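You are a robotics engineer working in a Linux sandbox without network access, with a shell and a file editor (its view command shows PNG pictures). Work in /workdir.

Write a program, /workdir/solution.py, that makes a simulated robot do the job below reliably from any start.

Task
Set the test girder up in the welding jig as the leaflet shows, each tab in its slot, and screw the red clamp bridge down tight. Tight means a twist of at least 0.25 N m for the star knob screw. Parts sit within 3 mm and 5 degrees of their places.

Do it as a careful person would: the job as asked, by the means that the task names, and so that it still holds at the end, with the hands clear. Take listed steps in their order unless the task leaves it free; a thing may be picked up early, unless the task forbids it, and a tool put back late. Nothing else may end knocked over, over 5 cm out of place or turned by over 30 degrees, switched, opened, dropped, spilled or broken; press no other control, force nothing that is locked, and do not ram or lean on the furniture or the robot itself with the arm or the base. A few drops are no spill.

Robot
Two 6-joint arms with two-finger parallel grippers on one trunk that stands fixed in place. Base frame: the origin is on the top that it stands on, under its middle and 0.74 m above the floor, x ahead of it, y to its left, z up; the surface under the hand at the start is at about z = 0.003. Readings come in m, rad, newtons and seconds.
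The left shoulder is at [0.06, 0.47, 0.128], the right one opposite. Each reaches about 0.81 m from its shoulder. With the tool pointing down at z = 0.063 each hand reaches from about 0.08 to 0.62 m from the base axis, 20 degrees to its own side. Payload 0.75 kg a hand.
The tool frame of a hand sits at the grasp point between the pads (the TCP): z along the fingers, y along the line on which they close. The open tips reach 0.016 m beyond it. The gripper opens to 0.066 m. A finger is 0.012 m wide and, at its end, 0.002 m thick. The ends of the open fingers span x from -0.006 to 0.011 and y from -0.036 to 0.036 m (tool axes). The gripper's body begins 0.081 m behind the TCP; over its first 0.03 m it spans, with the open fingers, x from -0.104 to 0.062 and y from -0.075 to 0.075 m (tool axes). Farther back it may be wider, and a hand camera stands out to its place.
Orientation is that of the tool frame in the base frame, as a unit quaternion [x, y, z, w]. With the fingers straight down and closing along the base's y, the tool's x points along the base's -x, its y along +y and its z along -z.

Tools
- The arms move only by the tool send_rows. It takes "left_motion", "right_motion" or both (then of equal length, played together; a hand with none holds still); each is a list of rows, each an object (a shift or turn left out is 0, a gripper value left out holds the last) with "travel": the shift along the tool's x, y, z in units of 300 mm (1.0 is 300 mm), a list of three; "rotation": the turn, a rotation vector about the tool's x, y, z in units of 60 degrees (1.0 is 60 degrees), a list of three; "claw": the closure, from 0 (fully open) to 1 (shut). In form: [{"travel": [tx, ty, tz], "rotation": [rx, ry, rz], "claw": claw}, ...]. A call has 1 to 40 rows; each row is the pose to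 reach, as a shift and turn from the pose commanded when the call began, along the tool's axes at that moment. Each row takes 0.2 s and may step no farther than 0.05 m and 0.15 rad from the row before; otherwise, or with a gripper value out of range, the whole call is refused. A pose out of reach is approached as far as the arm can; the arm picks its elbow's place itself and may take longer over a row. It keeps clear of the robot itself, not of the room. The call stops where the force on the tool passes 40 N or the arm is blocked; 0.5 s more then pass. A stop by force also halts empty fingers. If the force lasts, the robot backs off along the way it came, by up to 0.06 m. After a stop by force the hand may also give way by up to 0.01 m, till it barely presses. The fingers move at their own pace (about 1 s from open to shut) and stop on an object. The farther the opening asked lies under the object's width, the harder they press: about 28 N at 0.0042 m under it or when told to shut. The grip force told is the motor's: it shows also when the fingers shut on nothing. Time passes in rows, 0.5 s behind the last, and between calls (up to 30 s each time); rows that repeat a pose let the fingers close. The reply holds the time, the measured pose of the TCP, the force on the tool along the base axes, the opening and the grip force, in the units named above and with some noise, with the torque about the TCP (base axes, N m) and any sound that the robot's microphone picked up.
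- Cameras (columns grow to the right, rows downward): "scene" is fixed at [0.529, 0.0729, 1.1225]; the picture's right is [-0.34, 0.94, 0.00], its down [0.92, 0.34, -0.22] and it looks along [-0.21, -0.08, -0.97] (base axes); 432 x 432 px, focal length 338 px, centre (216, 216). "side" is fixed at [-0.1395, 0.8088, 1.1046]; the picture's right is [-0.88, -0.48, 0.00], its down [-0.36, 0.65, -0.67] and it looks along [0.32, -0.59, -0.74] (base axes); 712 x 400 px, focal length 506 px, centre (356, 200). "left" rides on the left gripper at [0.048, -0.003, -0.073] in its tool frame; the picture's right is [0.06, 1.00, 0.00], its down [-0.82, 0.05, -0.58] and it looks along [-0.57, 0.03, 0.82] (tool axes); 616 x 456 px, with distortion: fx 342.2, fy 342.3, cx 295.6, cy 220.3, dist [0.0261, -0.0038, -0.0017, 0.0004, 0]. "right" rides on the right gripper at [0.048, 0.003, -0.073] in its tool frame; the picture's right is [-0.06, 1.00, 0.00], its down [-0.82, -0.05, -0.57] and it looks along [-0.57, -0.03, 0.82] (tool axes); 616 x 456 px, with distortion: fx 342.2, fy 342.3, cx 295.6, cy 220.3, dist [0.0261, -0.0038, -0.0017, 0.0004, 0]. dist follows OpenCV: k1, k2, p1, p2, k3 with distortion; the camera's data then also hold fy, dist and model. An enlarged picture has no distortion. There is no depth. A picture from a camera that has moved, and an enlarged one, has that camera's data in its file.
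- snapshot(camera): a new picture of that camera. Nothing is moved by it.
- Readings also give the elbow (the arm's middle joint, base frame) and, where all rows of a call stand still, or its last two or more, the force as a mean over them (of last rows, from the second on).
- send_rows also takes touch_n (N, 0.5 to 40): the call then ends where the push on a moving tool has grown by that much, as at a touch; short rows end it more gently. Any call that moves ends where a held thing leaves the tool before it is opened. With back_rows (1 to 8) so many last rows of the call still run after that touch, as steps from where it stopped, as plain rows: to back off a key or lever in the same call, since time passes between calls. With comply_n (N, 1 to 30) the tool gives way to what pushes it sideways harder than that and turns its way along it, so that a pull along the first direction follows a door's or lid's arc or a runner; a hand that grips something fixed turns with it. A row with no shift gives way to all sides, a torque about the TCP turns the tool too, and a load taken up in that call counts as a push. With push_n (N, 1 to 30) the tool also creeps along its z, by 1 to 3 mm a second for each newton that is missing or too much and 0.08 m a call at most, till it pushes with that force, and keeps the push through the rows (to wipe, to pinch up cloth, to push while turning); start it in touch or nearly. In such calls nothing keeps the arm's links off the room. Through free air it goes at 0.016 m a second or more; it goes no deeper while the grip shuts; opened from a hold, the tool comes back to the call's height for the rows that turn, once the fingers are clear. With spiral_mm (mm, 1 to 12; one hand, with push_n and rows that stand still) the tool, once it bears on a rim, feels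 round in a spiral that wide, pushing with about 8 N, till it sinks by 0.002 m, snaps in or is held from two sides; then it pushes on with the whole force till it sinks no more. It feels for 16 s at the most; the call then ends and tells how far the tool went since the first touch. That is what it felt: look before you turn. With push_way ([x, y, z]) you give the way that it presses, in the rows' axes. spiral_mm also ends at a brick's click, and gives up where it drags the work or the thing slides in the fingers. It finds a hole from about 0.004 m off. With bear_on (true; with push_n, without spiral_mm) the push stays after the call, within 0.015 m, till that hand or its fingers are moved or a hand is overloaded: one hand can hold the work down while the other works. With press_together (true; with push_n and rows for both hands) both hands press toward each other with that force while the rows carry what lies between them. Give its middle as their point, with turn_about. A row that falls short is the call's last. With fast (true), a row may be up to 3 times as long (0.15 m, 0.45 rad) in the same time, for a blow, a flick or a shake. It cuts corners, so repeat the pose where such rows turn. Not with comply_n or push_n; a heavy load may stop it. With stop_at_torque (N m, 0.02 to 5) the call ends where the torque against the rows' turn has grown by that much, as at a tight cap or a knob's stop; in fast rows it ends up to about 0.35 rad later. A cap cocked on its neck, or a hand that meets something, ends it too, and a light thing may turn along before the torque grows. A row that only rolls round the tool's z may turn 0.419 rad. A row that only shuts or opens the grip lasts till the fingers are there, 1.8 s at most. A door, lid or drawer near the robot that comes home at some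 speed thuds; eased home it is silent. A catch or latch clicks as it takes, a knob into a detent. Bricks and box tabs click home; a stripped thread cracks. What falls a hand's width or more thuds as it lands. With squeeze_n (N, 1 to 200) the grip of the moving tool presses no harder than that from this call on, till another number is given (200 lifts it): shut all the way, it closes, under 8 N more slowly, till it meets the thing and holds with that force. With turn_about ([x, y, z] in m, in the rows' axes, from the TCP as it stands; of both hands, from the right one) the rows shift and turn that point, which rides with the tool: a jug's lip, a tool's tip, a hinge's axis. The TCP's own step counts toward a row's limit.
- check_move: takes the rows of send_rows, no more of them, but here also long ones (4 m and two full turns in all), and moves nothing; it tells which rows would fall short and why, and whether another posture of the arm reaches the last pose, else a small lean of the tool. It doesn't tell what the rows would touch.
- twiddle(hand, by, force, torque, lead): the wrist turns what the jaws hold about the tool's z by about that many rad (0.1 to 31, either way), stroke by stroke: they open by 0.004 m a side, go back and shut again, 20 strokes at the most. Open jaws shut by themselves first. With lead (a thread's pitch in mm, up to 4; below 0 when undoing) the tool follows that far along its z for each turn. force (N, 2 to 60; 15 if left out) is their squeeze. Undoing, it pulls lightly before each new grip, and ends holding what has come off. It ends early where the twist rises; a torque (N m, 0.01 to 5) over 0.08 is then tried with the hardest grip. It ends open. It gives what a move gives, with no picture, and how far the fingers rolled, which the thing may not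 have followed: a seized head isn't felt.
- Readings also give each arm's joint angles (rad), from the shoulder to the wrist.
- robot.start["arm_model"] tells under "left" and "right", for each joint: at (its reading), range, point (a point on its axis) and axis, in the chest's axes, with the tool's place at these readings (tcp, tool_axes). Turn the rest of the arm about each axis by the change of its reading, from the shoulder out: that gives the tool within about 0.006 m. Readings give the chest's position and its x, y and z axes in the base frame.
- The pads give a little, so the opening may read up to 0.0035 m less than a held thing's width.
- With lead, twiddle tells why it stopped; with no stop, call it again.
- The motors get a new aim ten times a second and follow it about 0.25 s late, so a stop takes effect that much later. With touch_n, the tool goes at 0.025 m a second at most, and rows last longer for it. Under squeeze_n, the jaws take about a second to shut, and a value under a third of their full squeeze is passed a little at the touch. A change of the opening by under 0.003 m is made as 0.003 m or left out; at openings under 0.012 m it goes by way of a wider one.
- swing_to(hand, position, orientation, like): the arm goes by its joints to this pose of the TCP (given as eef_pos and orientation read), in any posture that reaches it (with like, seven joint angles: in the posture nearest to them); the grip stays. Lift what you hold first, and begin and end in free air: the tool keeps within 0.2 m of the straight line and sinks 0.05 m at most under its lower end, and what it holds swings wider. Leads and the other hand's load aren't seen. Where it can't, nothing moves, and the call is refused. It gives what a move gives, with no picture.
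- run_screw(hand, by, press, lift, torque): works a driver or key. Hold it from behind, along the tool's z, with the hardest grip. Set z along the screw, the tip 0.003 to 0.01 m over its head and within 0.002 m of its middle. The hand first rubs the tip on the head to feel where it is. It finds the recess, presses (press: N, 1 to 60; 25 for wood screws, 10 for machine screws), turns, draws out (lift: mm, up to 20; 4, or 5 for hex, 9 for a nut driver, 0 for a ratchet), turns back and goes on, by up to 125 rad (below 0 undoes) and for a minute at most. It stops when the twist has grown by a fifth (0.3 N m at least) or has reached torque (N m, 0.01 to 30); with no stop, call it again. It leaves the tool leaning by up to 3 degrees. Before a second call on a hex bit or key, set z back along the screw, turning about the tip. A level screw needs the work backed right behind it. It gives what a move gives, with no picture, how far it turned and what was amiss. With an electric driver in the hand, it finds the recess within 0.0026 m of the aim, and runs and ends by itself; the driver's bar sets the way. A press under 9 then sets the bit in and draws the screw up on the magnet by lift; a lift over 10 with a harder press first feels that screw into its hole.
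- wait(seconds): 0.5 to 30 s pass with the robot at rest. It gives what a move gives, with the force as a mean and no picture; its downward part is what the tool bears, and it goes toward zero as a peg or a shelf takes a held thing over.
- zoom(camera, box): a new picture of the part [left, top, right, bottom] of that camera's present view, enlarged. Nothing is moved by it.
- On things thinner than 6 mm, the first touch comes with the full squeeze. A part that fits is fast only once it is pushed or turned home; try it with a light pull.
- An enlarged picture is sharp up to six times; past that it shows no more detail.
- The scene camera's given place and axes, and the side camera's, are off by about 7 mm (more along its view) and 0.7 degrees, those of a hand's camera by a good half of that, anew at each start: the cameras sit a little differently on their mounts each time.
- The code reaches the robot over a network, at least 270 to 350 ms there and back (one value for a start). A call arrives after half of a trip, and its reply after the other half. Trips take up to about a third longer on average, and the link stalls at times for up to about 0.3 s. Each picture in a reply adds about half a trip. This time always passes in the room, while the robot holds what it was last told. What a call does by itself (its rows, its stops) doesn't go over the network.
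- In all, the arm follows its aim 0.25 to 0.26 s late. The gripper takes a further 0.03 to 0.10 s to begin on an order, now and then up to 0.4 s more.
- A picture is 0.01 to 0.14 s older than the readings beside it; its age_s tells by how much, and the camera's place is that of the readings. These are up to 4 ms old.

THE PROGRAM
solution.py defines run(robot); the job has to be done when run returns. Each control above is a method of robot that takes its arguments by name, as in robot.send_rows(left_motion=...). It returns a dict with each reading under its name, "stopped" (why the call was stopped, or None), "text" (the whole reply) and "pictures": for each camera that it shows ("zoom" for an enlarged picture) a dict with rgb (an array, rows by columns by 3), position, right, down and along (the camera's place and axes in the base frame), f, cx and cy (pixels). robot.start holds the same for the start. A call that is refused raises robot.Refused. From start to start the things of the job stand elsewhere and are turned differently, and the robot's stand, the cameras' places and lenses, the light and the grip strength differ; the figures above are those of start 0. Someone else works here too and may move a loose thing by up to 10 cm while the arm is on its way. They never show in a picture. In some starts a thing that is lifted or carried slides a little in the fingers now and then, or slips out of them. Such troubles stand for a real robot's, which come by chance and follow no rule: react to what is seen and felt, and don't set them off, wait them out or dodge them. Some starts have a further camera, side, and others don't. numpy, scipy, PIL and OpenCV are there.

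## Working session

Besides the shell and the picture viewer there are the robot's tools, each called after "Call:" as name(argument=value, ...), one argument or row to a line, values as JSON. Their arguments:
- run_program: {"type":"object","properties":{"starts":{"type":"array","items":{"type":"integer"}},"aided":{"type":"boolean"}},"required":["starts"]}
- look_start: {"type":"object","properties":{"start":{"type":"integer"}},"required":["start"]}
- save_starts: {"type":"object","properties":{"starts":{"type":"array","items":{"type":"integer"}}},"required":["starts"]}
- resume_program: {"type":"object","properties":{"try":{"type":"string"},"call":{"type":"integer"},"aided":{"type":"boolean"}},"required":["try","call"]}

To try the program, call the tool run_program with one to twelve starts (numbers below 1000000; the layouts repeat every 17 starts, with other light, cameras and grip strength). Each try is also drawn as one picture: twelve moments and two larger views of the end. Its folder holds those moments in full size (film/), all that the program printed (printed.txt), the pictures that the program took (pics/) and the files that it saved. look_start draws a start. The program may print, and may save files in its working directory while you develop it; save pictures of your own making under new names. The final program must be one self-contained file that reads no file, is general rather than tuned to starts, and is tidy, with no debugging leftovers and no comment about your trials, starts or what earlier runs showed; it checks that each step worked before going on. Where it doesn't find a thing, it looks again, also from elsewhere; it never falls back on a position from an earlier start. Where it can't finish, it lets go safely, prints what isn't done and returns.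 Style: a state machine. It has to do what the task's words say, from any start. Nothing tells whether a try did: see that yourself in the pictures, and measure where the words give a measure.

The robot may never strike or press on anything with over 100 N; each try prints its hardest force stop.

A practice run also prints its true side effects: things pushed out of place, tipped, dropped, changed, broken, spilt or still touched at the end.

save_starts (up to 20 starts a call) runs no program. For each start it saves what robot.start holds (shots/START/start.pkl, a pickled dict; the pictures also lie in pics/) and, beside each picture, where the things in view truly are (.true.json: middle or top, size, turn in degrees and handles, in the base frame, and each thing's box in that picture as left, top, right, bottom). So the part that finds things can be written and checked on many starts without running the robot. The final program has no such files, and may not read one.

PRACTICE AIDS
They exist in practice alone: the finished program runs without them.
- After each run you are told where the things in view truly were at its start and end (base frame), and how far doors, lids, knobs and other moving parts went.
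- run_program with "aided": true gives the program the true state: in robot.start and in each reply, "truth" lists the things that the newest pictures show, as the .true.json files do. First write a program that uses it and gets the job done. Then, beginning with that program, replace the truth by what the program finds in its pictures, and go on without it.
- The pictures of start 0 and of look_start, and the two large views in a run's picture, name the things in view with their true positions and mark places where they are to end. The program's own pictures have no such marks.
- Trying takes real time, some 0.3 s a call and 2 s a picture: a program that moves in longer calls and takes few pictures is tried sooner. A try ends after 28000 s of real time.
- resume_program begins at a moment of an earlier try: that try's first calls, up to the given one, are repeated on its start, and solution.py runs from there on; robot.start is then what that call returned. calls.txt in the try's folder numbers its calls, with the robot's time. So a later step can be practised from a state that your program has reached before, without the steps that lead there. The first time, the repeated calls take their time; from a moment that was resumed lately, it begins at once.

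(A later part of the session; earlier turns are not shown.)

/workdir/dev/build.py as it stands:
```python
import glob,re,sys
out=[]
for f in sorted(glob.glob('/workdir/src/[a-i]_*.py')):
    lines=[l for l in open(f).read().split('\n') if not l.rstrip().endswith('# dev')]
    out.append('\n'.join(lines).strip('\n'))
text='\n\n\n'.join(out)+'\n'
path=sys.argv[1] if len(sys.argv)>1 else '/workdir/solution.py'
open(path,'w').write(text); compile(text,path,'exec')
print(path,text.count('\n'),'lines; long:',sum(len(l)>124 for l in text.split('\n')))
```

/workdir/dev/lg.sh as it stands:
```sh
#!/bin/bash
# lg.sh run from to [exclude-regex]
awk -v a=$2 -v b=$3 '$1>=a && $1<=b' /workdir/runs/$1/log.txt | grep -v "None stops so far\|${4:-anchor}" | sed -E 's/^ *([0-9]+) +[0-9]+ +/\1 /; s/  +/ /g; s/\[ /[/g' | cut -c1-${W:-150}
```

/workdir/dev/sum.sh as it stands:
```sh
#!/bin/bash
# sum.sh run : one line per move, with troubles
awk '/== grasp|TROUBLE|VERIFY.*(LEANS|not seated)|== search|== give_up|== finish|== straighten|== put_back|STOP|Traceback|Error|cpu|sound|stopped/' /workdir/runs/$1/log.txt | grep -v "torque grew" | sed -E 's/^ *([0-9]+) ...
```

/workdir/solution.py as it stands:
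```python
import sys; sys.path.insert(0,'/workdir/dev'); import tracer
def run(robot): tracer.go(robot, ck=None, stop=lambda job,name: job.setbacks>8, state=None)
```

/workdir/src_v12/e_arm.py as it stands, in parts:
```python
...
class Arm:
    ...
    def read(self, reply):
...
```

```bash
cd /workdir; W=110 dev/sum.sh 034_start136 | grep -B1 -A2 "TROUBLE" | grep -v "call send"; n=$(grep "does not go" runs/034_start136/log.txt | awk '{print $1}'); W=170 dev/lg.sh 034_start136 $((n-32)) $n "claw|anchor|track l.r (web|stiff|bottom)|follow"
```

```text
113 !! TROUBLE the R arm stopped: stopped in row 1 (right hand): the held thing left the tool; the commanded p
123 R disc [595 -377 27] -> jig [0 -125 0] lean 10/10 c0.3
158 R disc [222 -420 27] -> jig [-50 -75 0] lean 10/10 c0.4
--
617 L end plate [462 229 40] -> jig [0 -96 6] lean 30/29 c1.0
650 !! TROUBLE the end plate does not go into its seat
651 == put_back 
678 VERIFY end plate not seated [0.6 -0.3 -0.4] [-0.5 0.4 0.1]°
--
762 !! TROUBLE the R arm stopped: stopped in row 8 (right hand): the held thing left the tool; the commanded p
770 cpu 12 s
772 R clamp bridge [251 -263 78] -> jig [0 0 0] lean 10/10 c0.6
618 follow left 2 miss [-0.7 0.1 1.5] [0. -0.5 0.1]° at [462. 263. 107.] w66.0 F [2. -1. 4.]
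619 claw left 66.0 -> 66.0 moved [-0. 0.3 -0.7] [-0.1 0.1 0.2]°
620 anchor left rack OK s0.71 a319 st3.6 [0.3 1.2 1.2] [-0.3 -0. 0.1]°
620 track l end plate True g0 m47/39 s0.82 a47 st0.5 [-0.1 0. -0.7] [0.1 -0.3 0. ]° at [462.3 228.8 38.8] ERR [0.1 0.3 -1. ] tilt 0/0
621 follow left 3 miss [0.1 1.1 -0.2] [0.1 -0.1 -0.1]° at [462. 251. 84.] w66.0 F [1. -0. 4.]
624 advance left 3 short -0.5 miss [-0. 0.8 -1.1] [0.2 0. 0. ]° w66.0 F [1. 0. 5.]
625 claw left 0.0 -> 55.4 moved [-0. -0.2 -0.4] [-0.1 0.1 -0. ]°
626 follow left 2 miss [-1.8 1.4 -4.6] [0.3 0.2 -0.1]° at [460. 242. 101.] w55.4 F [-0. -0. -9.]
627 follow left 1 miss [0.1 0.1 -0.1] [0.1 0.2 0.2]° at [462. 241. 105.] w55.4 F [-0. -1. -8.]
627 == carry 
628 anchor left rack OK s0.73 a289 st0.9 [-0.7 0.5 0.3] [-0.2 -0.2 0. ]°
628 track l end plate True g1 m41/44/36/24 s0.77 a44 st1.3 [-0.1 0.8 -4.8] [0.8 0.1 0. ]° at [461.5 229.6 74.3] ERR [0.3 1.1 -5.4] tilt 0/1
628 HOLD [-3.1 0.5 3.5] [-0.1 -0.9 -0. ]°
629 follow right 1 miss [1.2 -0.7 0.8] [0.2 -0.1 0.2]° at [206. -726. 253.] w66.0 F [5. -9. 3.]
630 follow left 2 miss [2.7 -1. -1. ] [0.3 -0. 0.2]° at [290. -84. 177.] w55.4 F [-8. 16. -6.]
631 follow right 1 miss [1. 1. 0.8] [-0.1 -0. -0.1]° at [404. -179. 155.] w66.0 F [-13. -6. -2.]
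632 anchor left jig OK s0.72 a549 st1.0 [-0.8 0.6 0.4] [-0.1 -0.3 -0. ]°
633 anchor right jig OK s0.66 a490 st0.2 [-0. -0. 0.] [0. -0. -0.]°
633 track l+r end plate True g4 m59/106/106/103/109 s0.73 a109 st2.2 [0.3 -1.1 5.7] [-1.4 0. -0.2]° slip 0.0 0.8 at [288.9 -97.3 152.1] ERR [-0.3 0.6 -0.7] tilt 1/1
633 GAUGE toes [1.5 -3.2 86.4] turn [-0.8 -0.2 -0.1] hold [5. 0.3 -3.7] [-0. 1.4 0.1]°
633 == line_up 
634 follow left 4 miss [-0.4 -0.2 0.5] [-0.1 0.1 0. ]° at [288. -82. 116.] w55.4 F [2. -2. 3.]
635 anchor left jig OK s0.71 a552 st0.7 [0.5 -0.6 -0.4] [0.1 0.1 0. ]°
636 anchor right jig OK s0.65 a501 st0.6 [-0.1 -0.1 -0.3] [-0. 0. -0.]°
636 track l+r end plate True g0 m122/119/117/115 s0.75 a119 st2.7 [0.3 1.3 -0.3] [0.1 0.3 -0.1]° slip 0.0 0.8 at [287.2 -93.5 89.8] ERR [-0.1 0.5 -0.9] tilt 0/1
636 GAUGE toes [-0.3 1.1 24.2] turn [0.2 0.5 0. ] hold [-1.4 0.1 -0.4] [-0.3 -0.2 -0.1]°
636 == line_up 
637 follow left 3 miss [-0.3 -0. -2.2] [0.2 -0. 0.3]° at [287. -78. 100.] w55.4 F [2. -4. 2.]
638 anchor left jig OK s0.69 a567 st0.5 [0.1 -0.3 -0.5] [0. 0.1 0.1]°
639 anchor right jig OK s0.63 a480 st0.1 [-0. 0. -0.1] [0. -0. -0.]°
639 track l+r bottom flange True g0 m61 s0.51 a87 st1.9 [-0. -0.1 -0.1] [0. 0. 0.1]° slip 0.3 0.2 at [287.4 6.3 32.9] ERR [-0.1 0.2 -0.1] tilt 0/0
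639 track l+r end plate True g0 m88/83/79/80 s0.68 a94 st1.8 [0.3 -0.2 -0.5] [-0.1 -0.2 -0. ]° slip 0.0 0.7 at [286.4 -89.5 73.1] ERR [-0.8 0.5 -1.7] tilt 0/0
639 GAUGE toes [-0.9 0.4 7.5] turn [0.1 -0.2 0.1] hold [-0.3 0.3 0.5] [0.2 0. 0.1]°
640 follow left 3 miss [-0.3 0.1 0.5] [0. -0.2 -0.1]° at [288. -78. 103.] w55.4 F [0. 0. 3.]
641 anchor left jig OK s0.71 a580 st0.9 [0.3 -0.7 -0.7] [0.2 0. 0.1]°
642 anchor right jig OK s0.63 a483 st0.5 [0.1 0.1 0.2] [0. -0. 0.]°
642 track l+r bottom flange True g0 m63 s0.55 a84 st2.4 [-0. 0.4 -0.2] [0. 0. -0.]° slip 0.6 0.0 at [287.4 6.7 32.8] ERR [-0.1 0.6 -0.2] tilt 0/0
642 track l+r end plate True g0 m106/100/96/96 s0.75 a105 st2.5 [0.6 -0.4 -0.3] [-0.2 0. 0. ]° slip 0.0 1.1 at [287.2 -90.2 76. ] ERR [-1. 0.7 -1.8] tilt 0/0
642 GAUGE toes [0.1 -0.7 10.6] turn [-0. -0.1 -0.1] hold [0.1 0.2 0.5] [-0.1 0.1 -0. ]°
642 == insert 
644 advance left 2 short 3.2 miss [-0.3 -1.2 3.2] [-0.5 -0.2 -0.2]° w55.4 F [0. 2. 7.]
645 anchor left jig OK s0.71 a571 st0.9 [-0.1 -0.4 -1.1] [0.1 0. 0.1]°
646 anchor right jig OK s0.63 a474 st0.2 [0.1 -0. 0.1] [0. -0. -0.]°
646 track l+r bottom flange True g0 m70 s0.59 a83 st2.2 [-0. 0. -0.2] [0. 0. 0.]° slip 0.5 0.0 at [287.4 6.7 32.8] ERR [-0.2 0.6 -0.2] tilt 0/0
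646 track l+r end plate True g0 m80/79/79/73 s0.69 a89 st2.6 [1.1 0.9 1.4] [0.8 -0. 0. ]° slip 0.0 0.4 at [287.4 -90.4 70.1] ERR [0.2 0.5 -0.7] tilt 1/1
646 GAUGE toes [0.3 -0.7 4.1] turn [0.7 -0.1 -0.2] hold [0.1 -0.7 -1.6] [-0.1 -0.9 -0. ]°
647 follow left 1 miss [-2.1 1.1 -4.8] [0.6 0.4 -0.1]° at [286. -78. 103.] w55.4 F [-0. -1. -8.]
648 follow left 1 miss [1.2 0.2 -1.3] [0.3 -0. -0.1]° at [289. -78. 106.] w55.4 F [3. -5. -6.]
649 anchor left jig OK s0.72 a587 st0.5 [-0.2 -0.4 -0.6] [-0. 0. 0.]°
650 anchor right jig OK s0.63 a481 st0.6 [-0.2 -0. -0.3] [-0. 0. -0.]°
650 track l+r bottom flange True g0 m69 s0.56 a87 st2.1 [0. -0.1 -0.1] [0. 0. -0.1]° slip 0.5 0.1 at [287.4 6.6 32.9] ERR [-0.1 0.5 -0.1] tilt 0/0
650 track l+r end plate True g0 m103/98/96/95 s0.73 a103 st1.2 [0.5 0.3 0.4] [0.1 -0.1 0. ]° slip 0.0 0.3 at [288.7 -90.1 81.3] ERR [-0.5 -0.1 -0.5] tilt 1/1
650 GAUGE toes [1.7 0.1 15.4] turn [1.1 -0.3 -0.1] hold [-0. -0.4 -0.9] [0.2 -0.1 0. ]°
650 !! TROUBLE the end plate does not go into its seat
650 == recover 
```

Call:
run_program(
  starts=[42,35,39,41],
  aided=true,
)

```text
start 42: the program ran to its end; ended at 1956 s after 990 calls; force stops 0; side effects: none; picture: runs/035_start42/film.png
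truly, at the start (base frame, m): dark bottom flange middle [0.226, 0.485, 0.023], turned -90.0 degrees; bright top flange middle [0.316, 0.485, 0.023], turned -90.0 degrees; long web plate middle [0.385, 0.485, 0.04], turned -90.0 degrees; narrow stiffener middle [0.452, 0.597, 0.037], turned -90.0 degrees; narrow stiffener middle [0.452, 0.552, 0.037], turned -90.0 degrees; narrow stiffener middle [0.452, 0.507, 0.037], turned -90.0 degrees; narrow stiffener middle [0.452, 0.462, 0.037], turned -90.0 degrees; girder end plate middle [0.452, 0.417, 0.037], turned -90.0 degrees; girder end plate middle [0.452, 0.372, 0.037], turned -90.0 degrees; yellow stop disc middle [0.386, 0.184, 0.017], turned -9.0 degrees; yellow stop disc middle [0.3, -0.175, 0.023], turned -90.0 degrees; yellow stop disc middle [0.086, -0.047, 0.017], turned -140.0 degrees; yellow stop disc middle [0.231, -0.03, 0.015], turned 4.0 degrees; yellow stop disc middle [0.478, 0.012, 0.017], turned 98.0 degrees; yellow stop disc middle [0.154, -0.147, 0.017], turned -2.0 degrees; brass earth stud middle [0.452, -0.099, 0.058], turned -90.0 degrees
truly, at the end (base frame, m): dark bottom flange middle [0.278, 0.149, 0.033], turned -90.0 degrees; bright top flange middle [0.278, 0.149, 0.099], turned 90.0 degrees; long web plate middle [0.278, 0.149, 0.066], turned 90.0 degrees; narrow stiffener middle [0.263, 0.121, 0.063], turned -90.0 degrees; narrow stiffener middle [0.262, 0.177, 0.063], turned -90.0 degrees; narrow stiffener middle [0.293, 0.121, 0.063], turned -90.0 degrees; narrow stiffener middle [0.294, 0.177, 0.063], turned -90.0 degrees; girder end plate middle [0.278, 0.053, 0.063], turned -90.0 degrees; girder end plate middle [0.278, 0.245, 0.063], turned -90.0 degrees; yellow stop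 disc middle [0.278, 0.275, 0.027], turned -39.0 degrees; yellow stop disc middle [0.278, 0.025, 0.027], turned -45.0 degrees; yellow stop disc middle [0.328, 0.075, 0.027], turned 160.0 degrees; yellow stop disc middle [0.228, 0.225, 0.027], turned -57.0 degrees; yellow stop disc middle [0.328, 0.225, 0.027], turned -37.0 degrees; yellow stop disc middle [0.228, 0.075, 0.027], turned -63.0 degrees; brass earth stud middle [0.328, 0.025, 0.042], turned -60.0 degrees
The girder is set up and clamped.
calls 990 real 2281 s cpu 139 s seated 19

start 35: the program ran to its end; ended at 2512 s after 1129 calls; force stops 0; side effects: none; picture: runs/035_start35/film.png
truly, at the start (base frame, m): dark bottom flange middle [0.226, 0.485, 0.023], turned -90.0 degrees; bright top flange middle [0.316, 0.485, 0.023], turned -90.0 degrees; long web plate middle [0.385, 0.485, 0.04], turned -90.0 degrees; narrow stiffener middle [0.452, 0.597, 0.037], turned -90.0 degrees; narrow stiffener middle [0.452, 0.552, 0.037], turned -90.0 degrees; narrow stiffener middle [0.452, 0.507, 0.037], turned -90.0 degrees; narrow stiffener middle [0.452, 0.462, 0.037], turned -90.0 degrees; girder end plate middle [0.452, 0.417, 0.037], turned -90.0 degrees; girder end plate middle [0.452, 0.372, 0.037], turned -90.0 degrees; yellow stop disc middle [0.137, 0.057, 0.017], turned -103.0 degrees; yellow stop disc middle [0.102, -0.268, 0.017], turned 12.0 degrees; yellow stop disc middle [0.202, -0.346, 0.017], turned 136.0 degrees; yellow stop disc middle [0.408, 0.256, 0.017], turned -24.0 degrees; yellow stop disc middle [0.113, -0.178, 0.017], turned 92.0 degrees; yellow stop disc middle [0.171, -0.272, 0.017], turned 100.0 degrees; brass earth stud middle [0.452, -0.099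, 0.058], turned -90.0 degrees
truly, at the end (base frame, m): dark bottom flange middle [0.279, 0.149, 0.033], turned -90.0 degrees; bright top flange middle [0.278, 0.148, 0.099], turned 90.0 degrees; long web plate middle [0.279, 0.149, 0.066], turned 90.0 degrees; narrow stiffener middle [0.264, 0.121, 0.063], turned -90.0 degrees; narrow stiffener middle [0.263, 0.177, 0.063], turned -90.0 degrees; narrow stiffener middle [0.295, 0.121, 0.063], turned -89.0 degrees; narrow stiffener middle [0.294, 0.177, 0.063], turned -89.0 degrees; girder end plate middle [0.28, 0.053, 0.063], turned -90.0 degrees; girder end plate middle [0.279, 0.245, 0.063], turned -90.0 degrees; yellow stop disc middle [0.328, 0.225, 0.027], turned -151.0 degrees; yellow stop disc middle [0.228, 0.225, 0.027], turned -79.0 degrees; yellow stop disc middle [0.328, 0.075, 0.027], turned 12.0 degrees; yellow stop disc middle [0.278, 0.275, 0.027], turned -39.0 degrees; yellow stop disc middle [0.228, 0.075, 0.027], turned 31.0 degrees; yellow stop disc middle [0.278, 0.025, 0.027], turned 140.0 degrees; brass earth stud middle [0.328, 0.025, 0.042], turned -60.0 degrees
Trouble: the right arm stopped: stopped in row 5 (right hand): the held thing left the tool; the commanded pose is now the measured one
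Trouble: the stop disc is no longer where it was
The girder is set up and clamped.
calls 1129 real 3086 s cpu 235 s seated 19

start 39: the program ran to its end; ended at 2113 s after 1018 calls; force stops 0; side effects: none; picture: runs/035_start39/film.png
truly, at the start (base frame, m): dark bottom flange middle [0.226, 0.385, 0.023], turned -90.0 degrees; bright top flange middle [0.32, 0.385, 0.023], turned -90.0 degrees; long web plate middle [0.385, 0.385, 0.04], turned -90.0 degrees; narrow stiffener middle [0.452, 0.497, 0.037], turned -90.0 degrees; narrow stiffener middle [0.452, 0.452, 0.037], turned -90.0 degrees; narrow stiffener middle [0.452, 0.407, 0.037], turned -90.0 degrees; narrow stiffener middle [0.452, 0.362, 0.037], turned -90.0 degrees; girder end plate middle [0.452, 0.317, 0.037], turned -90.0 degrees; girder end plate middle [0.452, 0.272, 0.037], turned -90.0 degrees; yellow stop disc middle [0.641, -0.192, 0.017], turned 68.0 degrees; yellow stop disc middle [0.471, 0.069, 0.017], turned 2.0 degrees; yellow stop disc middle [0.464, -0.097, 0.017], turned 97.0 degrees; yellow stop disc middle [0.34, -0.465, 0.017], turned -14.0 degrees; yellow stop disc middle [0.113, -0.267, 0.017], turned -76.0 degrees; yellow stop disc middle [0.234, -0.342, 0.017], turned -66.0 degrees; brass earth stud middle [0.452, -0.199, 0.058], turned -90.0 degrees
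truly, at the end (base frame, m): dark bottom flange middle [0.278, 0.05, 0.033], turned -90.0 degrees; bright top flange middle [0.278, 0.05, 0.099], turned -90.0 degrees; long web plate middle [0.279, 0.049, 0.066], turned -90.0 degrees; narrow stiffener middle [0.263, 0.021, 0.063], turned 90.0 degrees; narrow stiffener middle [0.294, 0.022, 0.063], turned -90.0 degrees; narrow stiffener middle [0.294, 0.077, 0.063], turned -90.0 degrees; narrow stiffener middle [0.263, 0.077, 0.063], turned -90.0 degrees; girder end plate middle [0.278, -0.047, 0.063], turned -90.0 degrees; girder end plate middle [0.279, 0.146, 0.063], turned -90.0 degrees; yellow stop disc middle [0.278, 0.175, 0.027], turned 128.0 degrees; yellow stop disc middle [0.328, 0.125, 0.027], turned -14.0 degrees; yellow stop disc middle [0.228, -0.025, 0.027], turned 158.0 degrees; yellow stop disc middle [0.278, -0.075, 0.027], turned 47.0 degrees; yellow stop disc middle [0.228, 0.125, 0.027], turned -166.0 degrees; yellow stop disc middle [0.328, -0.025, 0.027], turned -21.0 degrees; brass earth stud middle [0.328, -0.075, 0.042], turned -60.0 degrees
Trouble: the right arm stopped: stopped in row 5 (right hand): the held thing left the tool; the commanded pose is now the measured one
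The girder is set up and clamped.
calls 1018 real 2482 s cpu 155 s seated 19

start 41: the program ran to its end; ended at 2498 s after 1116 calls; force stops 0; side effects: none; picture: runs/035_start41/film.png
truly, at the start (base frame, m): dark bottom flange middle [0.226, 0.385, 0.023], turned -90.0 degrees; bright top flange middle [0.316, 0.385, 0.023], turned -90.0 degrees; long web plate middle [0.385, 0.385, 0.04], turned -90.0 degrees; narrow stiffener middle [0.452, 0.497, 0.037], turned -90.0 degrees; narrow stiffener middle [0.452, 0.452, 0.037], turned -90.0 degrees; narrow stiffener middle [0.452, 0.407, 0.037], turned -90.0 degrees; narrow stiffener middle [0.452, 0.362, 0.037], turned -90.0 degrees; girder end plate middle [0.452, 0.317, 0.037], turned -90.0 degrees; girder end plate middle [0.452, 0.272, 0.037], turned -90.0 degrees; yellow stop disc middle [0.092, -0.21, 0.017], turned 105.0 degrees; yellow stop disc middle [0.628, -0.272, 0.017], turned 99.0 degrees; yellow stop disc middle [0.39, -0.083, 0.017], turned -135.0 degrees; yellow stop disc middle [0.558, -0.293, 0.017], turned 29.0 degrees; yellow stop disc middle [0.419, -0.007, 0.017], turned 177.0 degrees; yellow stop disc middle [0.224, -0.467, 0.017], turned -23.0 degrees; brass earth stud middle [0.452, -0.199, 0.058], turned -90.0 degrees
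truly, at the end (base frame, m): dark bottom flange middle [0.278, 0.05, 0.033], turned -90.0 degrees; bright top flange middle [0.278, 0.049, 0.099], turned -90.0 degrees; long web plate middle [0.278, 0.05, 0.066], turned -90.0 degrees; narrow stiffener middle [0.293, 0.078, 0.063], turned -90.0 degrees; narrow stiffener middle [0.293, 0.022, 0.063], turned -90.0 degrees; narrow stiffener middle [0.262, 0.022, 0.063], turned 90.0 degrees; narrow stiffener middle [0.263, 0.078, 0.063], turned 90.0 degrees; girder end plate middle [0.278, -0.046, 0.063], turned -90.0 degrees; girder end plate middle [0.278, 0.146, 0.063], turned -90.0 degrees; yellow stop disc middle [0.228, 0.125, 0.027], turned 27.0 degrees; yellow stop disc middle [0.278, 0.175, 0.027], turned 81.0 degrees; yellow stop disc middle [0.228, -0.025, 0.027], turned -105.0 degrees; yellow stop disc middle [0.328, -0.025, 0.027], turned 88.0 degrees; yellow stop disc middle [0.328, 0.125, 0.027], turned 177.0 degrees; yellow stop disc middle [0.278, -0.075, 0.027], turned -8.0 degrees; brass earth stud middle [0.328, -0.075, 0.042], turned -60.0 degrees
Trouble: the right arm stopped: stopped in row 3 (right hand): the held thing left the tool; the commanded pose is now the measured one
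Trouble: the right arm stopped: stopped in row 6 (right hand): the held thing left the tool; the commanded pose is now the measured one
Trouble: the star knob screw does not go into its seat
The girder is set up and clamped.
calls 1116 real 3167 s cpu 198 s seated 19
```

```bash
cd /workdir && python dev/build.py && python dev/unused.py solution.py; grep -nE "open\(|pickle|/workdir|truth|# dev" solution.py; wc -l solution.py; python -c "import ast;ast.parse(open('solution.py').read())"; cp solution.py built_036.py; cp -r src src_v13; ls
```

```text
/workdir/solution.py 3343 lines; long: 0
dups []
3343 solution.py
built_033.py
built_036.py
dev
pics
runs
shots
solution.py
src
src_v1
src_v10
src_v11
src_v12
src_v13
src_v2
src_v3
src_v4
src_v5
src_v6
src_v7
src_v8
src_v9
start0
```

```bash
cd /workdir && grep -nE "#|\"\"\"" solution.py | grep -iE "trial|start |starts|earlier|run[s ]|debug|tried|seen in|was found|layout" ; grep -n "print(" solution.py; sed -n 1,60p solution.py
```

```text
242:        """A convex turned piece from (radius, z) pairs that run upward."""
2890:        """Make sure of every part, so that none stands unseen in the arms' way."""
2844:                print(f"Trouble: {trouble}")
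3338:        print("Not done: " + "; ".join(undone) if undone else "The girder is set up and clamped.")
"""Sets the test girder up in the welding jig, in the leaflet's order, and screws the clamp bridge down.

Things are found and measured by fitting edge models to pictures. The jig serves as the reference from which each
arm learns where its camera and fingers truly are. The state machine is the class Job, at the end of this file.
"""
import contextlib
import functools
import itertools
import math

import cv2
import numpy as np
from scipy.sparse.csgraph import dijkstra
from scipy.spatial import ConvexHull
from scipy.spatial.transform import Rotation

MM = 1e-3
DEG = math.pi / 180
X, Y, Z = np.eye(3)
HANDS = ("left", "right")


class Trouble(Exception):
    """A step did not work; the message says what was noticed."""


# ---------------------------------------------------------------- poses

def rot(vector):
    return cv2.Rodrigues(np.array(vector, float))[0]


def rotvec(matrix):
    return Rotation.from_matrix(matrix).as_rotvec()


def pose(place=(0, 0, 0), turn=None):
    out = np.eye(4)
    out[:3, 3] = place
    if turn is not None:
        out[:3, :3] = turn
    return out


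def yawed(place, yaw):
    return pose(place, rot(Z * yaw))


def inv(t):
    return pose(-t[:3, :3].T @ t[:3, 3], t[:3, :3].T)


def apply(t, points):
    return np.asarray(points) @ t[:3, :3].T + t[:3, 3]


def shifted(t, shift):
    return pose(t[:3, 3] + shift, t[:3, :3])
```

Call:
run_program(
  starts=[300,301,302,303],
)

```text
start 300: the program ran to its end; ended at 3501 s after 1453 calls; force stops 1, the hardest at 49 N; side effects: none; picture: runs/036_start300/film.png
truly, at the start (base frame, m): dark bottom flange middle [0.227, 0.385, 0.023], turned -90.0 degrees; bright top flange middle [0.316, 0.385, 0.023], turned -90.0 degrees; long web plate middle [0.385, 0.385, 0.04], turned -90.0 degrees; narrow stiffener middle [0.452, 0.497, 0.037], turned -90.0 degrees; narrow stiffener middle [0.452, 0.452, 0.037], turned -90.0 degrees; narrow stiffener middle [0.452, 0.407, 0.037], turned -90.0 degrees; narrow stiffener middle [0.452, 0.362, 0.037], turned -90.0 degrees; girder end plate middle [0.452, 0.317, 0.037], turned -90.0 degrees; girder end plate middle [0.452, 0.272, 0.037], turned -90.0 degrees; yellow stop disc middle [0.131, -0.329, 0.017], turned -97.0 degrees; yellow stop disc middle [0.207, -0.312, 0.017], turned -158.0 degrees; yellow stop disc middle [0.531, -0.261, 0.017], turned 172.0 degrees; yellow stop disc middle [0.53, -0.401, 0.017], turned -75.0 degrees; yellow stop disc middle [0.369, -0.127, 0.021], turned 4.0 degrees; yellow stop disc middle [0.423, -0.437, 0.017], turned -117.0 degrees; brass earth stud middle [0.452, -0.199, 0.058], turned -90.0 degrees
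truly, at the end (base frame, m): dark bottom flange middle [0.278, 0.05, 0.033], turned -90.0 degrees; bright top flange middle [0.381, 0.047, 0.02], turned -90.0 degrees; long web plate middle [0.284, 0.05, 0.066], turned -90.0 degrees; narrow stiffener middle [0.263, 0.078, 0.063], turned 90.0 degrees; narrow stiffener middle [0.32, 0.023, 0.046], turned -89.0 degrees; narrow stiffener middle [0.319, 0.067, 0.037], turned -180.0 degrees; narrow stiffener middle [0.263, 0.017, 0.063], turned -90.0 degrees; girder end plate middle [0.279, -0.046, 0.063], turned -89.0 degrees; girder end plate middle [0.278, 0.146, 0.063], turned -90.0 degrees; yellow stop disc middle [0.228, 0.125, 0.027], turned 173.0 degrees; yellow stop disc middle [0.228, -0.025, 0.027], turned -158.0 degrees; yellow stop disc middle [0.328, 0.124, 0.027], turned 146.0 degrees; yellow stop disc middle [0.328, -0.025, 0.027], turned 0.0 degrees; yellow stop disc middle [0.278, 0.175, 0.027], turned 49.0 degrees; yellow stop disc middle [0.278, -0.075, 0.027], turned -57.0 degrees; brass earth stud middle [0.328, -0.075, 0.042], turned -76.0 degrees
Trouble: the left arm stopped: stopped in row 18 (left hand): the held thing left the tool; the commanded pose is now the measured one
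Trouble: the left arm stopped: stopped in row 8 (left hand): the held thing left the tool; the commanded pose is now the measured one
Trouble: the star knob screw is not where it should be in the fingers
Trouble: a pose is out of the right arm's reach
Trouble: the right arm stopped: stopped in row 2 (right hand): the force on the tool passed its limit at 49 N (the readings are from after the stop); the commanded pose is now the measured one
Trouble: the right arm stopped: stopped in row 7 (right hand): the held thing left the tool; the commanded pose is now the measured one
The girder is set up and clamped.

start 301: the program ran to its end; ended at 2085 s after 1006 calls; force stops 0; side effects: none; picture: runs/036_start301/film.png
truly, at the start (base frame, m): dark bottom flange middle [0.226, 0.385, 0.023], turned -90.0 degrees; bright top flange middle [0.316, 0.385, 0.023], turned -90.0 degrees; long web plate middle [0.385, 0.385, 0.04], turned -90.0 degrees; narrow stiffener middle [0.452, 0.497, 0.037], turned -90.0 degrees; narrow stiffener middle [0.452, 0.452, 0.037], turned -90.0 degrees; narrow stiffener middle [0.452, 0.407, 0.037], turned -90.0 degrees; narrow stiffener middle [0.452, 0.362, 0.037], turned -90.0 degrees; girder end plate middle [0.452, 0.317, 0.037], turned -90.0 degrees; girder end plate middle [0.452, 0.272, 0.037], turned -90.0 degrees; yellow stop disc middle [0.457, 0.055, 0.017], turned 71.0 degrees; yellow stop disc middle [0.635, -0.358, 0.017], turned 126.0 degrees; yellow stop disc middle [0.161, -0.07, 0.017], turned 31.0 degrees; yellow stop disc middle [0.533, -0.249, 0.017], turned 167.0 degrees; yellow stop disc middle [0.145, -0.184, 0.017], turned 119.0 degrees; yellow stop disc middle [0.255, -0.411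, 0.017], turned 23.0 degrees; brass earth stud middle [0.452, -0.199, 0.058], turned -90.0 degrees
truly, at the end (base frame, m): dark bottom flange middle [0.278, 0.05, 0.033], turned -90.0 degrees; bright top flange middle [0.278, 0.051, 0.099], turned -90.0 degrees; long web plate middle [0.278, 0.05, 0.066], turned -90.0 degrees; narrow stiffener middle [0.293, 0.022, 0.063], turned -90.0 degrees; narrow stiffener middle [0.294, 0.078, 0.063], turned -89.0 degrees; narrow stiffener middle [0.262, 0.078, 0.063], turned 90.0 degrees; narrow stiffener middle [0.262, 0.022, 0.063], turned 90.0 degrees; girder end plate middle [0.278, -0.046, 0.063], turned -89.0 degrees; girder end plate middle [0.278, 0.146, 0.063], turned -90.0 degrees; yellow stop disc middle [0.328, 0.125, 0.027], turned 56.0 degrees; yellow stop disc middle [0.228, -0.025, 0.027], turned -144.0 degrees; yellow stop disc middle [0.278, 0.175, 0.027], turned -29.0 degrees; yellow stop disc middle [0.328, -0.025, 0.027], turned -147.0 degrees; yellow stop disc middle [0.228, 0.125, 0.027], turned 15.0 degrees; yellow stop disc middle [0.278, -0.075, 0.027], turned 54.0 degrees; brass earth stud middle [0.328, -0.075, 0.042], turned -75.0 degrees
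The girder is set up and clamped.

start 302: the program ran to its end; ended at 2195 s after 1038 calls; force stops 0; side effects: none; picture: runs/036_start302/film.png
truly, at the start (base frame, m): dark bottom flange middle [0.225, 0.384, 0.023], turned -87.0 degrees; bright top flange middle [0.316, 0.385, 0.023], turned -90.0 degrees; long web plate middle [0.385, 0.385, 0.04], turned -90.0 degrees; narrow stiffener middle [0.452, 0.497, 0.037], turned -90.0 degrees; narrow stiffener middle [0.452, 0.452, 0.037], turned -90.0 degrees; narrow stiffener middle [0.452, 0.407, 0.037], turned -90.0 degrees; narrow stiffener middle [0.452, 0.362, 0.037], turned -90.0 degrees; girder end plate middle [0.452, 0.317, 0.037], turned -90.0 degrees; girder end plate middle [0.452, 0.272, 0.037], turned -90.0 degrees; yellow stop disc middle [0.405, 0.076, 0.017], turned -131.0 degrees; yellow stop disc middle [0.589, -0.281, 0.017], turned -79.0 degrees; yellow stop disc middle [0.427, -0.13, 0.017], turned -58.0 degrees; yellow stop disc middle [0.124, -0.133, 0.017], turned -158.0 degrees; yellow stop disc middle [0.135, -0.242, 0.017], turned -160.0 degrees; yellow stop disc middle [0.263, -0.48, 0.017], turned -151.0 degrees; brass earth stud middle [0.452, -0.199, 0.058], turned -90.0 degrees
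truly, at the end (base frame, m): dark bottom flange middle [0.277, 0.05, 0.033], turned -90.0 degrees; bright top flange middle [0.278, 0.05, 0.099], turned -90.0 degrees; long web plate middle [0.277, 0.05, 0.066], turned -90.0 degrees; narrow stiffener middle [0.293, 0.022, 0.063], turned -90.0 degrees; narrow stiffener middle [0.293, 0.078, 0.063], turned -90.0 degrees; narrow stiffener middle [0.261, 0.078, 0.063], turned -90.0 degrees; narrow stiffener middle [0.261, 0.022, 0.063], turned 90.0 degrees; girder end plate middle [0.277, -0.046, 0.063], turned -90.0 degrees; girder end plate middle [0.278, 0.146, 0.063], turned -90.0 degrees; yellow stop disc middle [0.278, 0.175, 0.027], turned 106.0 degrees; yellow stop disc middle [0.228, -0.025, 0.027], turned 10.0 degrees; yellow stop disc middle [0.278, -0.075, 0.027], turned -59.0 degrees; yellow stop disc middle [0.328, 0.125, 0.027], turned 127.0 degrees; yellow stop disc middle [0.228, 0.125, 0.027], turned 123.0 degrees; yellow stop disc middle [0.328, -0.025, 0.027], turned -76.0 degrees; brass earth stud middle [0.328, -0.075, 0.042], turned -60.0 degrees
Trouble: the left arm stopped: stopped in row 6 (left hand): the held thing left the tool; the commanded pose is now the measured one
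Trouble: the left arm stopped: stopped in row 5 (left hand): the held thing left the tool; the commanded pose is now the measured one
The girder is set up and clamped.

start 303: the program ran to its end; ended at 1916 s after 942 calls; force stops 0; side effects: none; picture: runs/036_start303/film.png
truly, at the start (base frame, m): dark bottom flange middle [0.226, 0.385, 0.023], turned -90.0 degrees; bright top flange middle [0.316, 0.385, 0.023], turned -90.0 degrees; long web plate middle [0.385, 0.385, 0.04], turned -90.0 degrees; narrow stiffener middle [0.452, 0.497, 0.037], turned -90.0 degrees; narrow stiffener middle [0.452, 0.452, 0.037], turned -90.0 degrees; narrow stiffener middle [0.452, 0.407, 0.037], turned -90.0 degrees; narrow stiffener middle [0.452, 0.362, 0.037], turned -90.0 degrees; girder end plate middle [0.452, 0.317, 0.037], turned -90.0 degrees; girder end plate middle [0.452, 0.272, 0.037], turned -90.0 degrees; yellow stop disc middle [0.212, -0.439, 0.017], turned 121.0 degrees; yellow stop disc middle [0.414, 0.123, 0.017], turned -4.0 degrees; yellow stop disc middle [0.511, -0.261, 0.017], turned -15.0 degrees; yellow stop disc middle [0.508, -0.432, 0.017], turned -86.0 degrees; yellow stop disc middle [0.389, -0.036, 0.017], turned -91.0 degrees; yellow stop disc middle [0.643, -0.239, 0.017], turned 167.0 degrees; brass earth stud middle [0.452, -0.199, 0.058], turned -90.0 degrees
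truly, at the end (base frame, m): dark bottom flange middle [0.278, 0.05, 0.033], turned -90.0 degrees; bright top flange middle [0.278, 0.049, 0.099], turned -90.0 degrees; long web plate middle [0.278, 0.05, 0.066], turned -90.0 degrees; narrow stiffener middle [0.262, 0.021, 0.063], turned 90.0 degrees; narrow stiffener middle [0.293, 0.021, 0.063], turned -90.0 degrees; narrow stiffener middle [0.293, 0.077, 0.063], turned -90.0 degrees; narrow stiffener middle [0.262, 0.077, 0.063], turned 90.0 degrees; girder end plate middle [0.278, -0.047, 0.063], turned -90.0 degrees; girder end plate middle [0.278, 0.145, 0.063], turned -89.0 degrees; yellow stop disc middle [0.228, -0.025, 0.027], turned 121.0 degrees; yellow stop disc middle [0.328, 0.125, 0.027], turned -4.0 degrees; yellow stop disc middle [0.328, -0.025, 0.027], turned 45.0 degrees; yellow stop disc middle [0.278, -0.075, 0.027], turned -42.0 degrees; yellow stop disc middle [0.278, 0.175, 0.027], turned 74.0 degrees; yellow stop disc middle [0.228, 0.125, 0.027], turned -132.0 degrees; brass earth stud middle [0.328, -0.075, 0.042], turned -75.0 degrees
The girder is set up and clamped.
```

View /workdir/runs/036_start300/film.png

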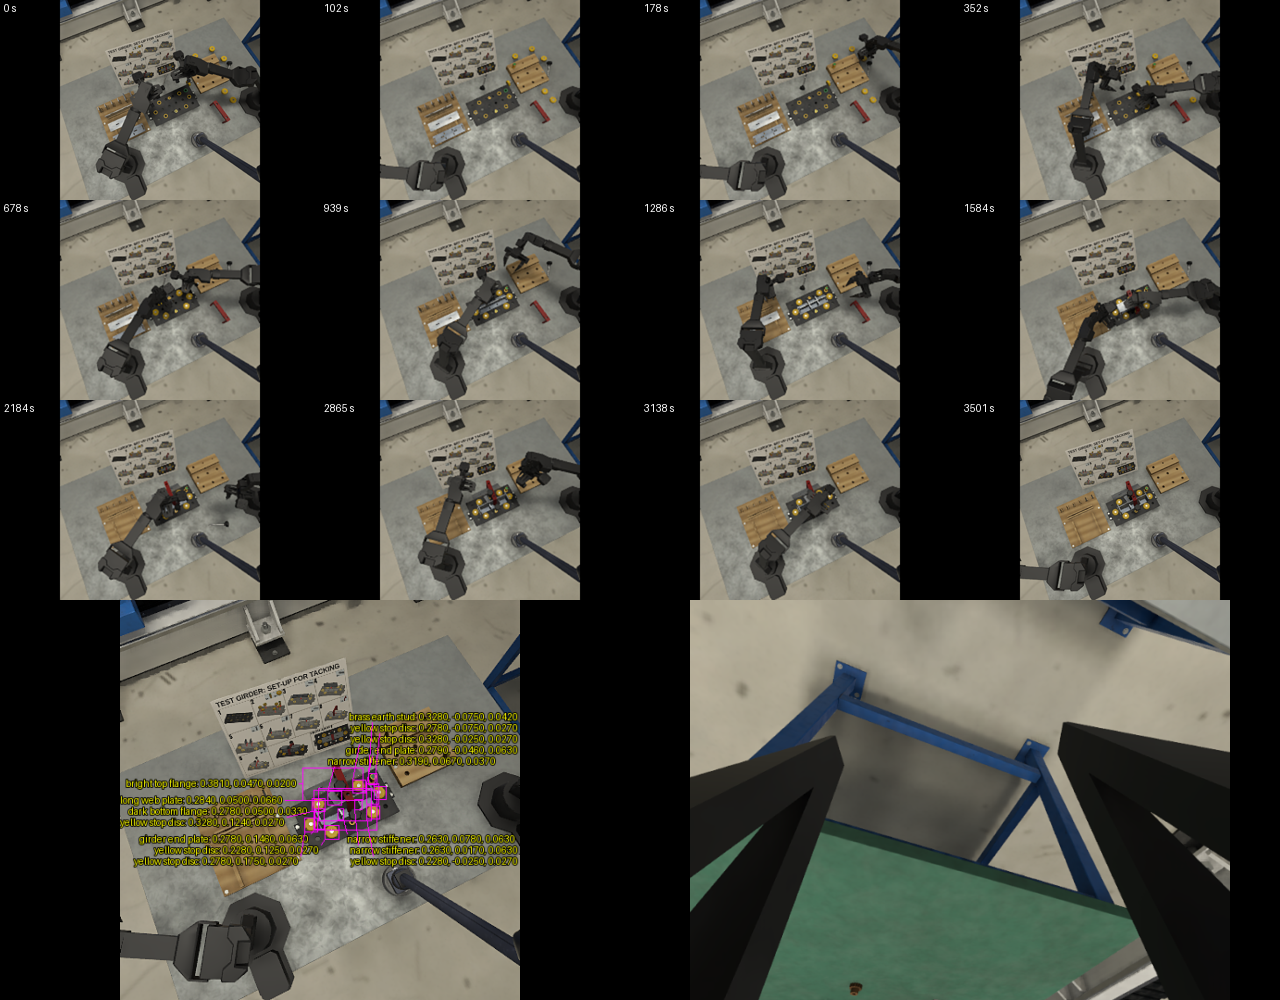

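```bash
cd /workdir && ls runs/036_start300 && grep -n -iE "stop|left the tool" runs/036_start300/calls.txt | head -40; wc -l runs/036_start300/calls.txt; ls runs/036_start300/pics | wc -l
```

```text
calls.txt
film
film.png
pics
printed.txt
solution.py
1453 runs/036_start300/calls.txt
1012
```

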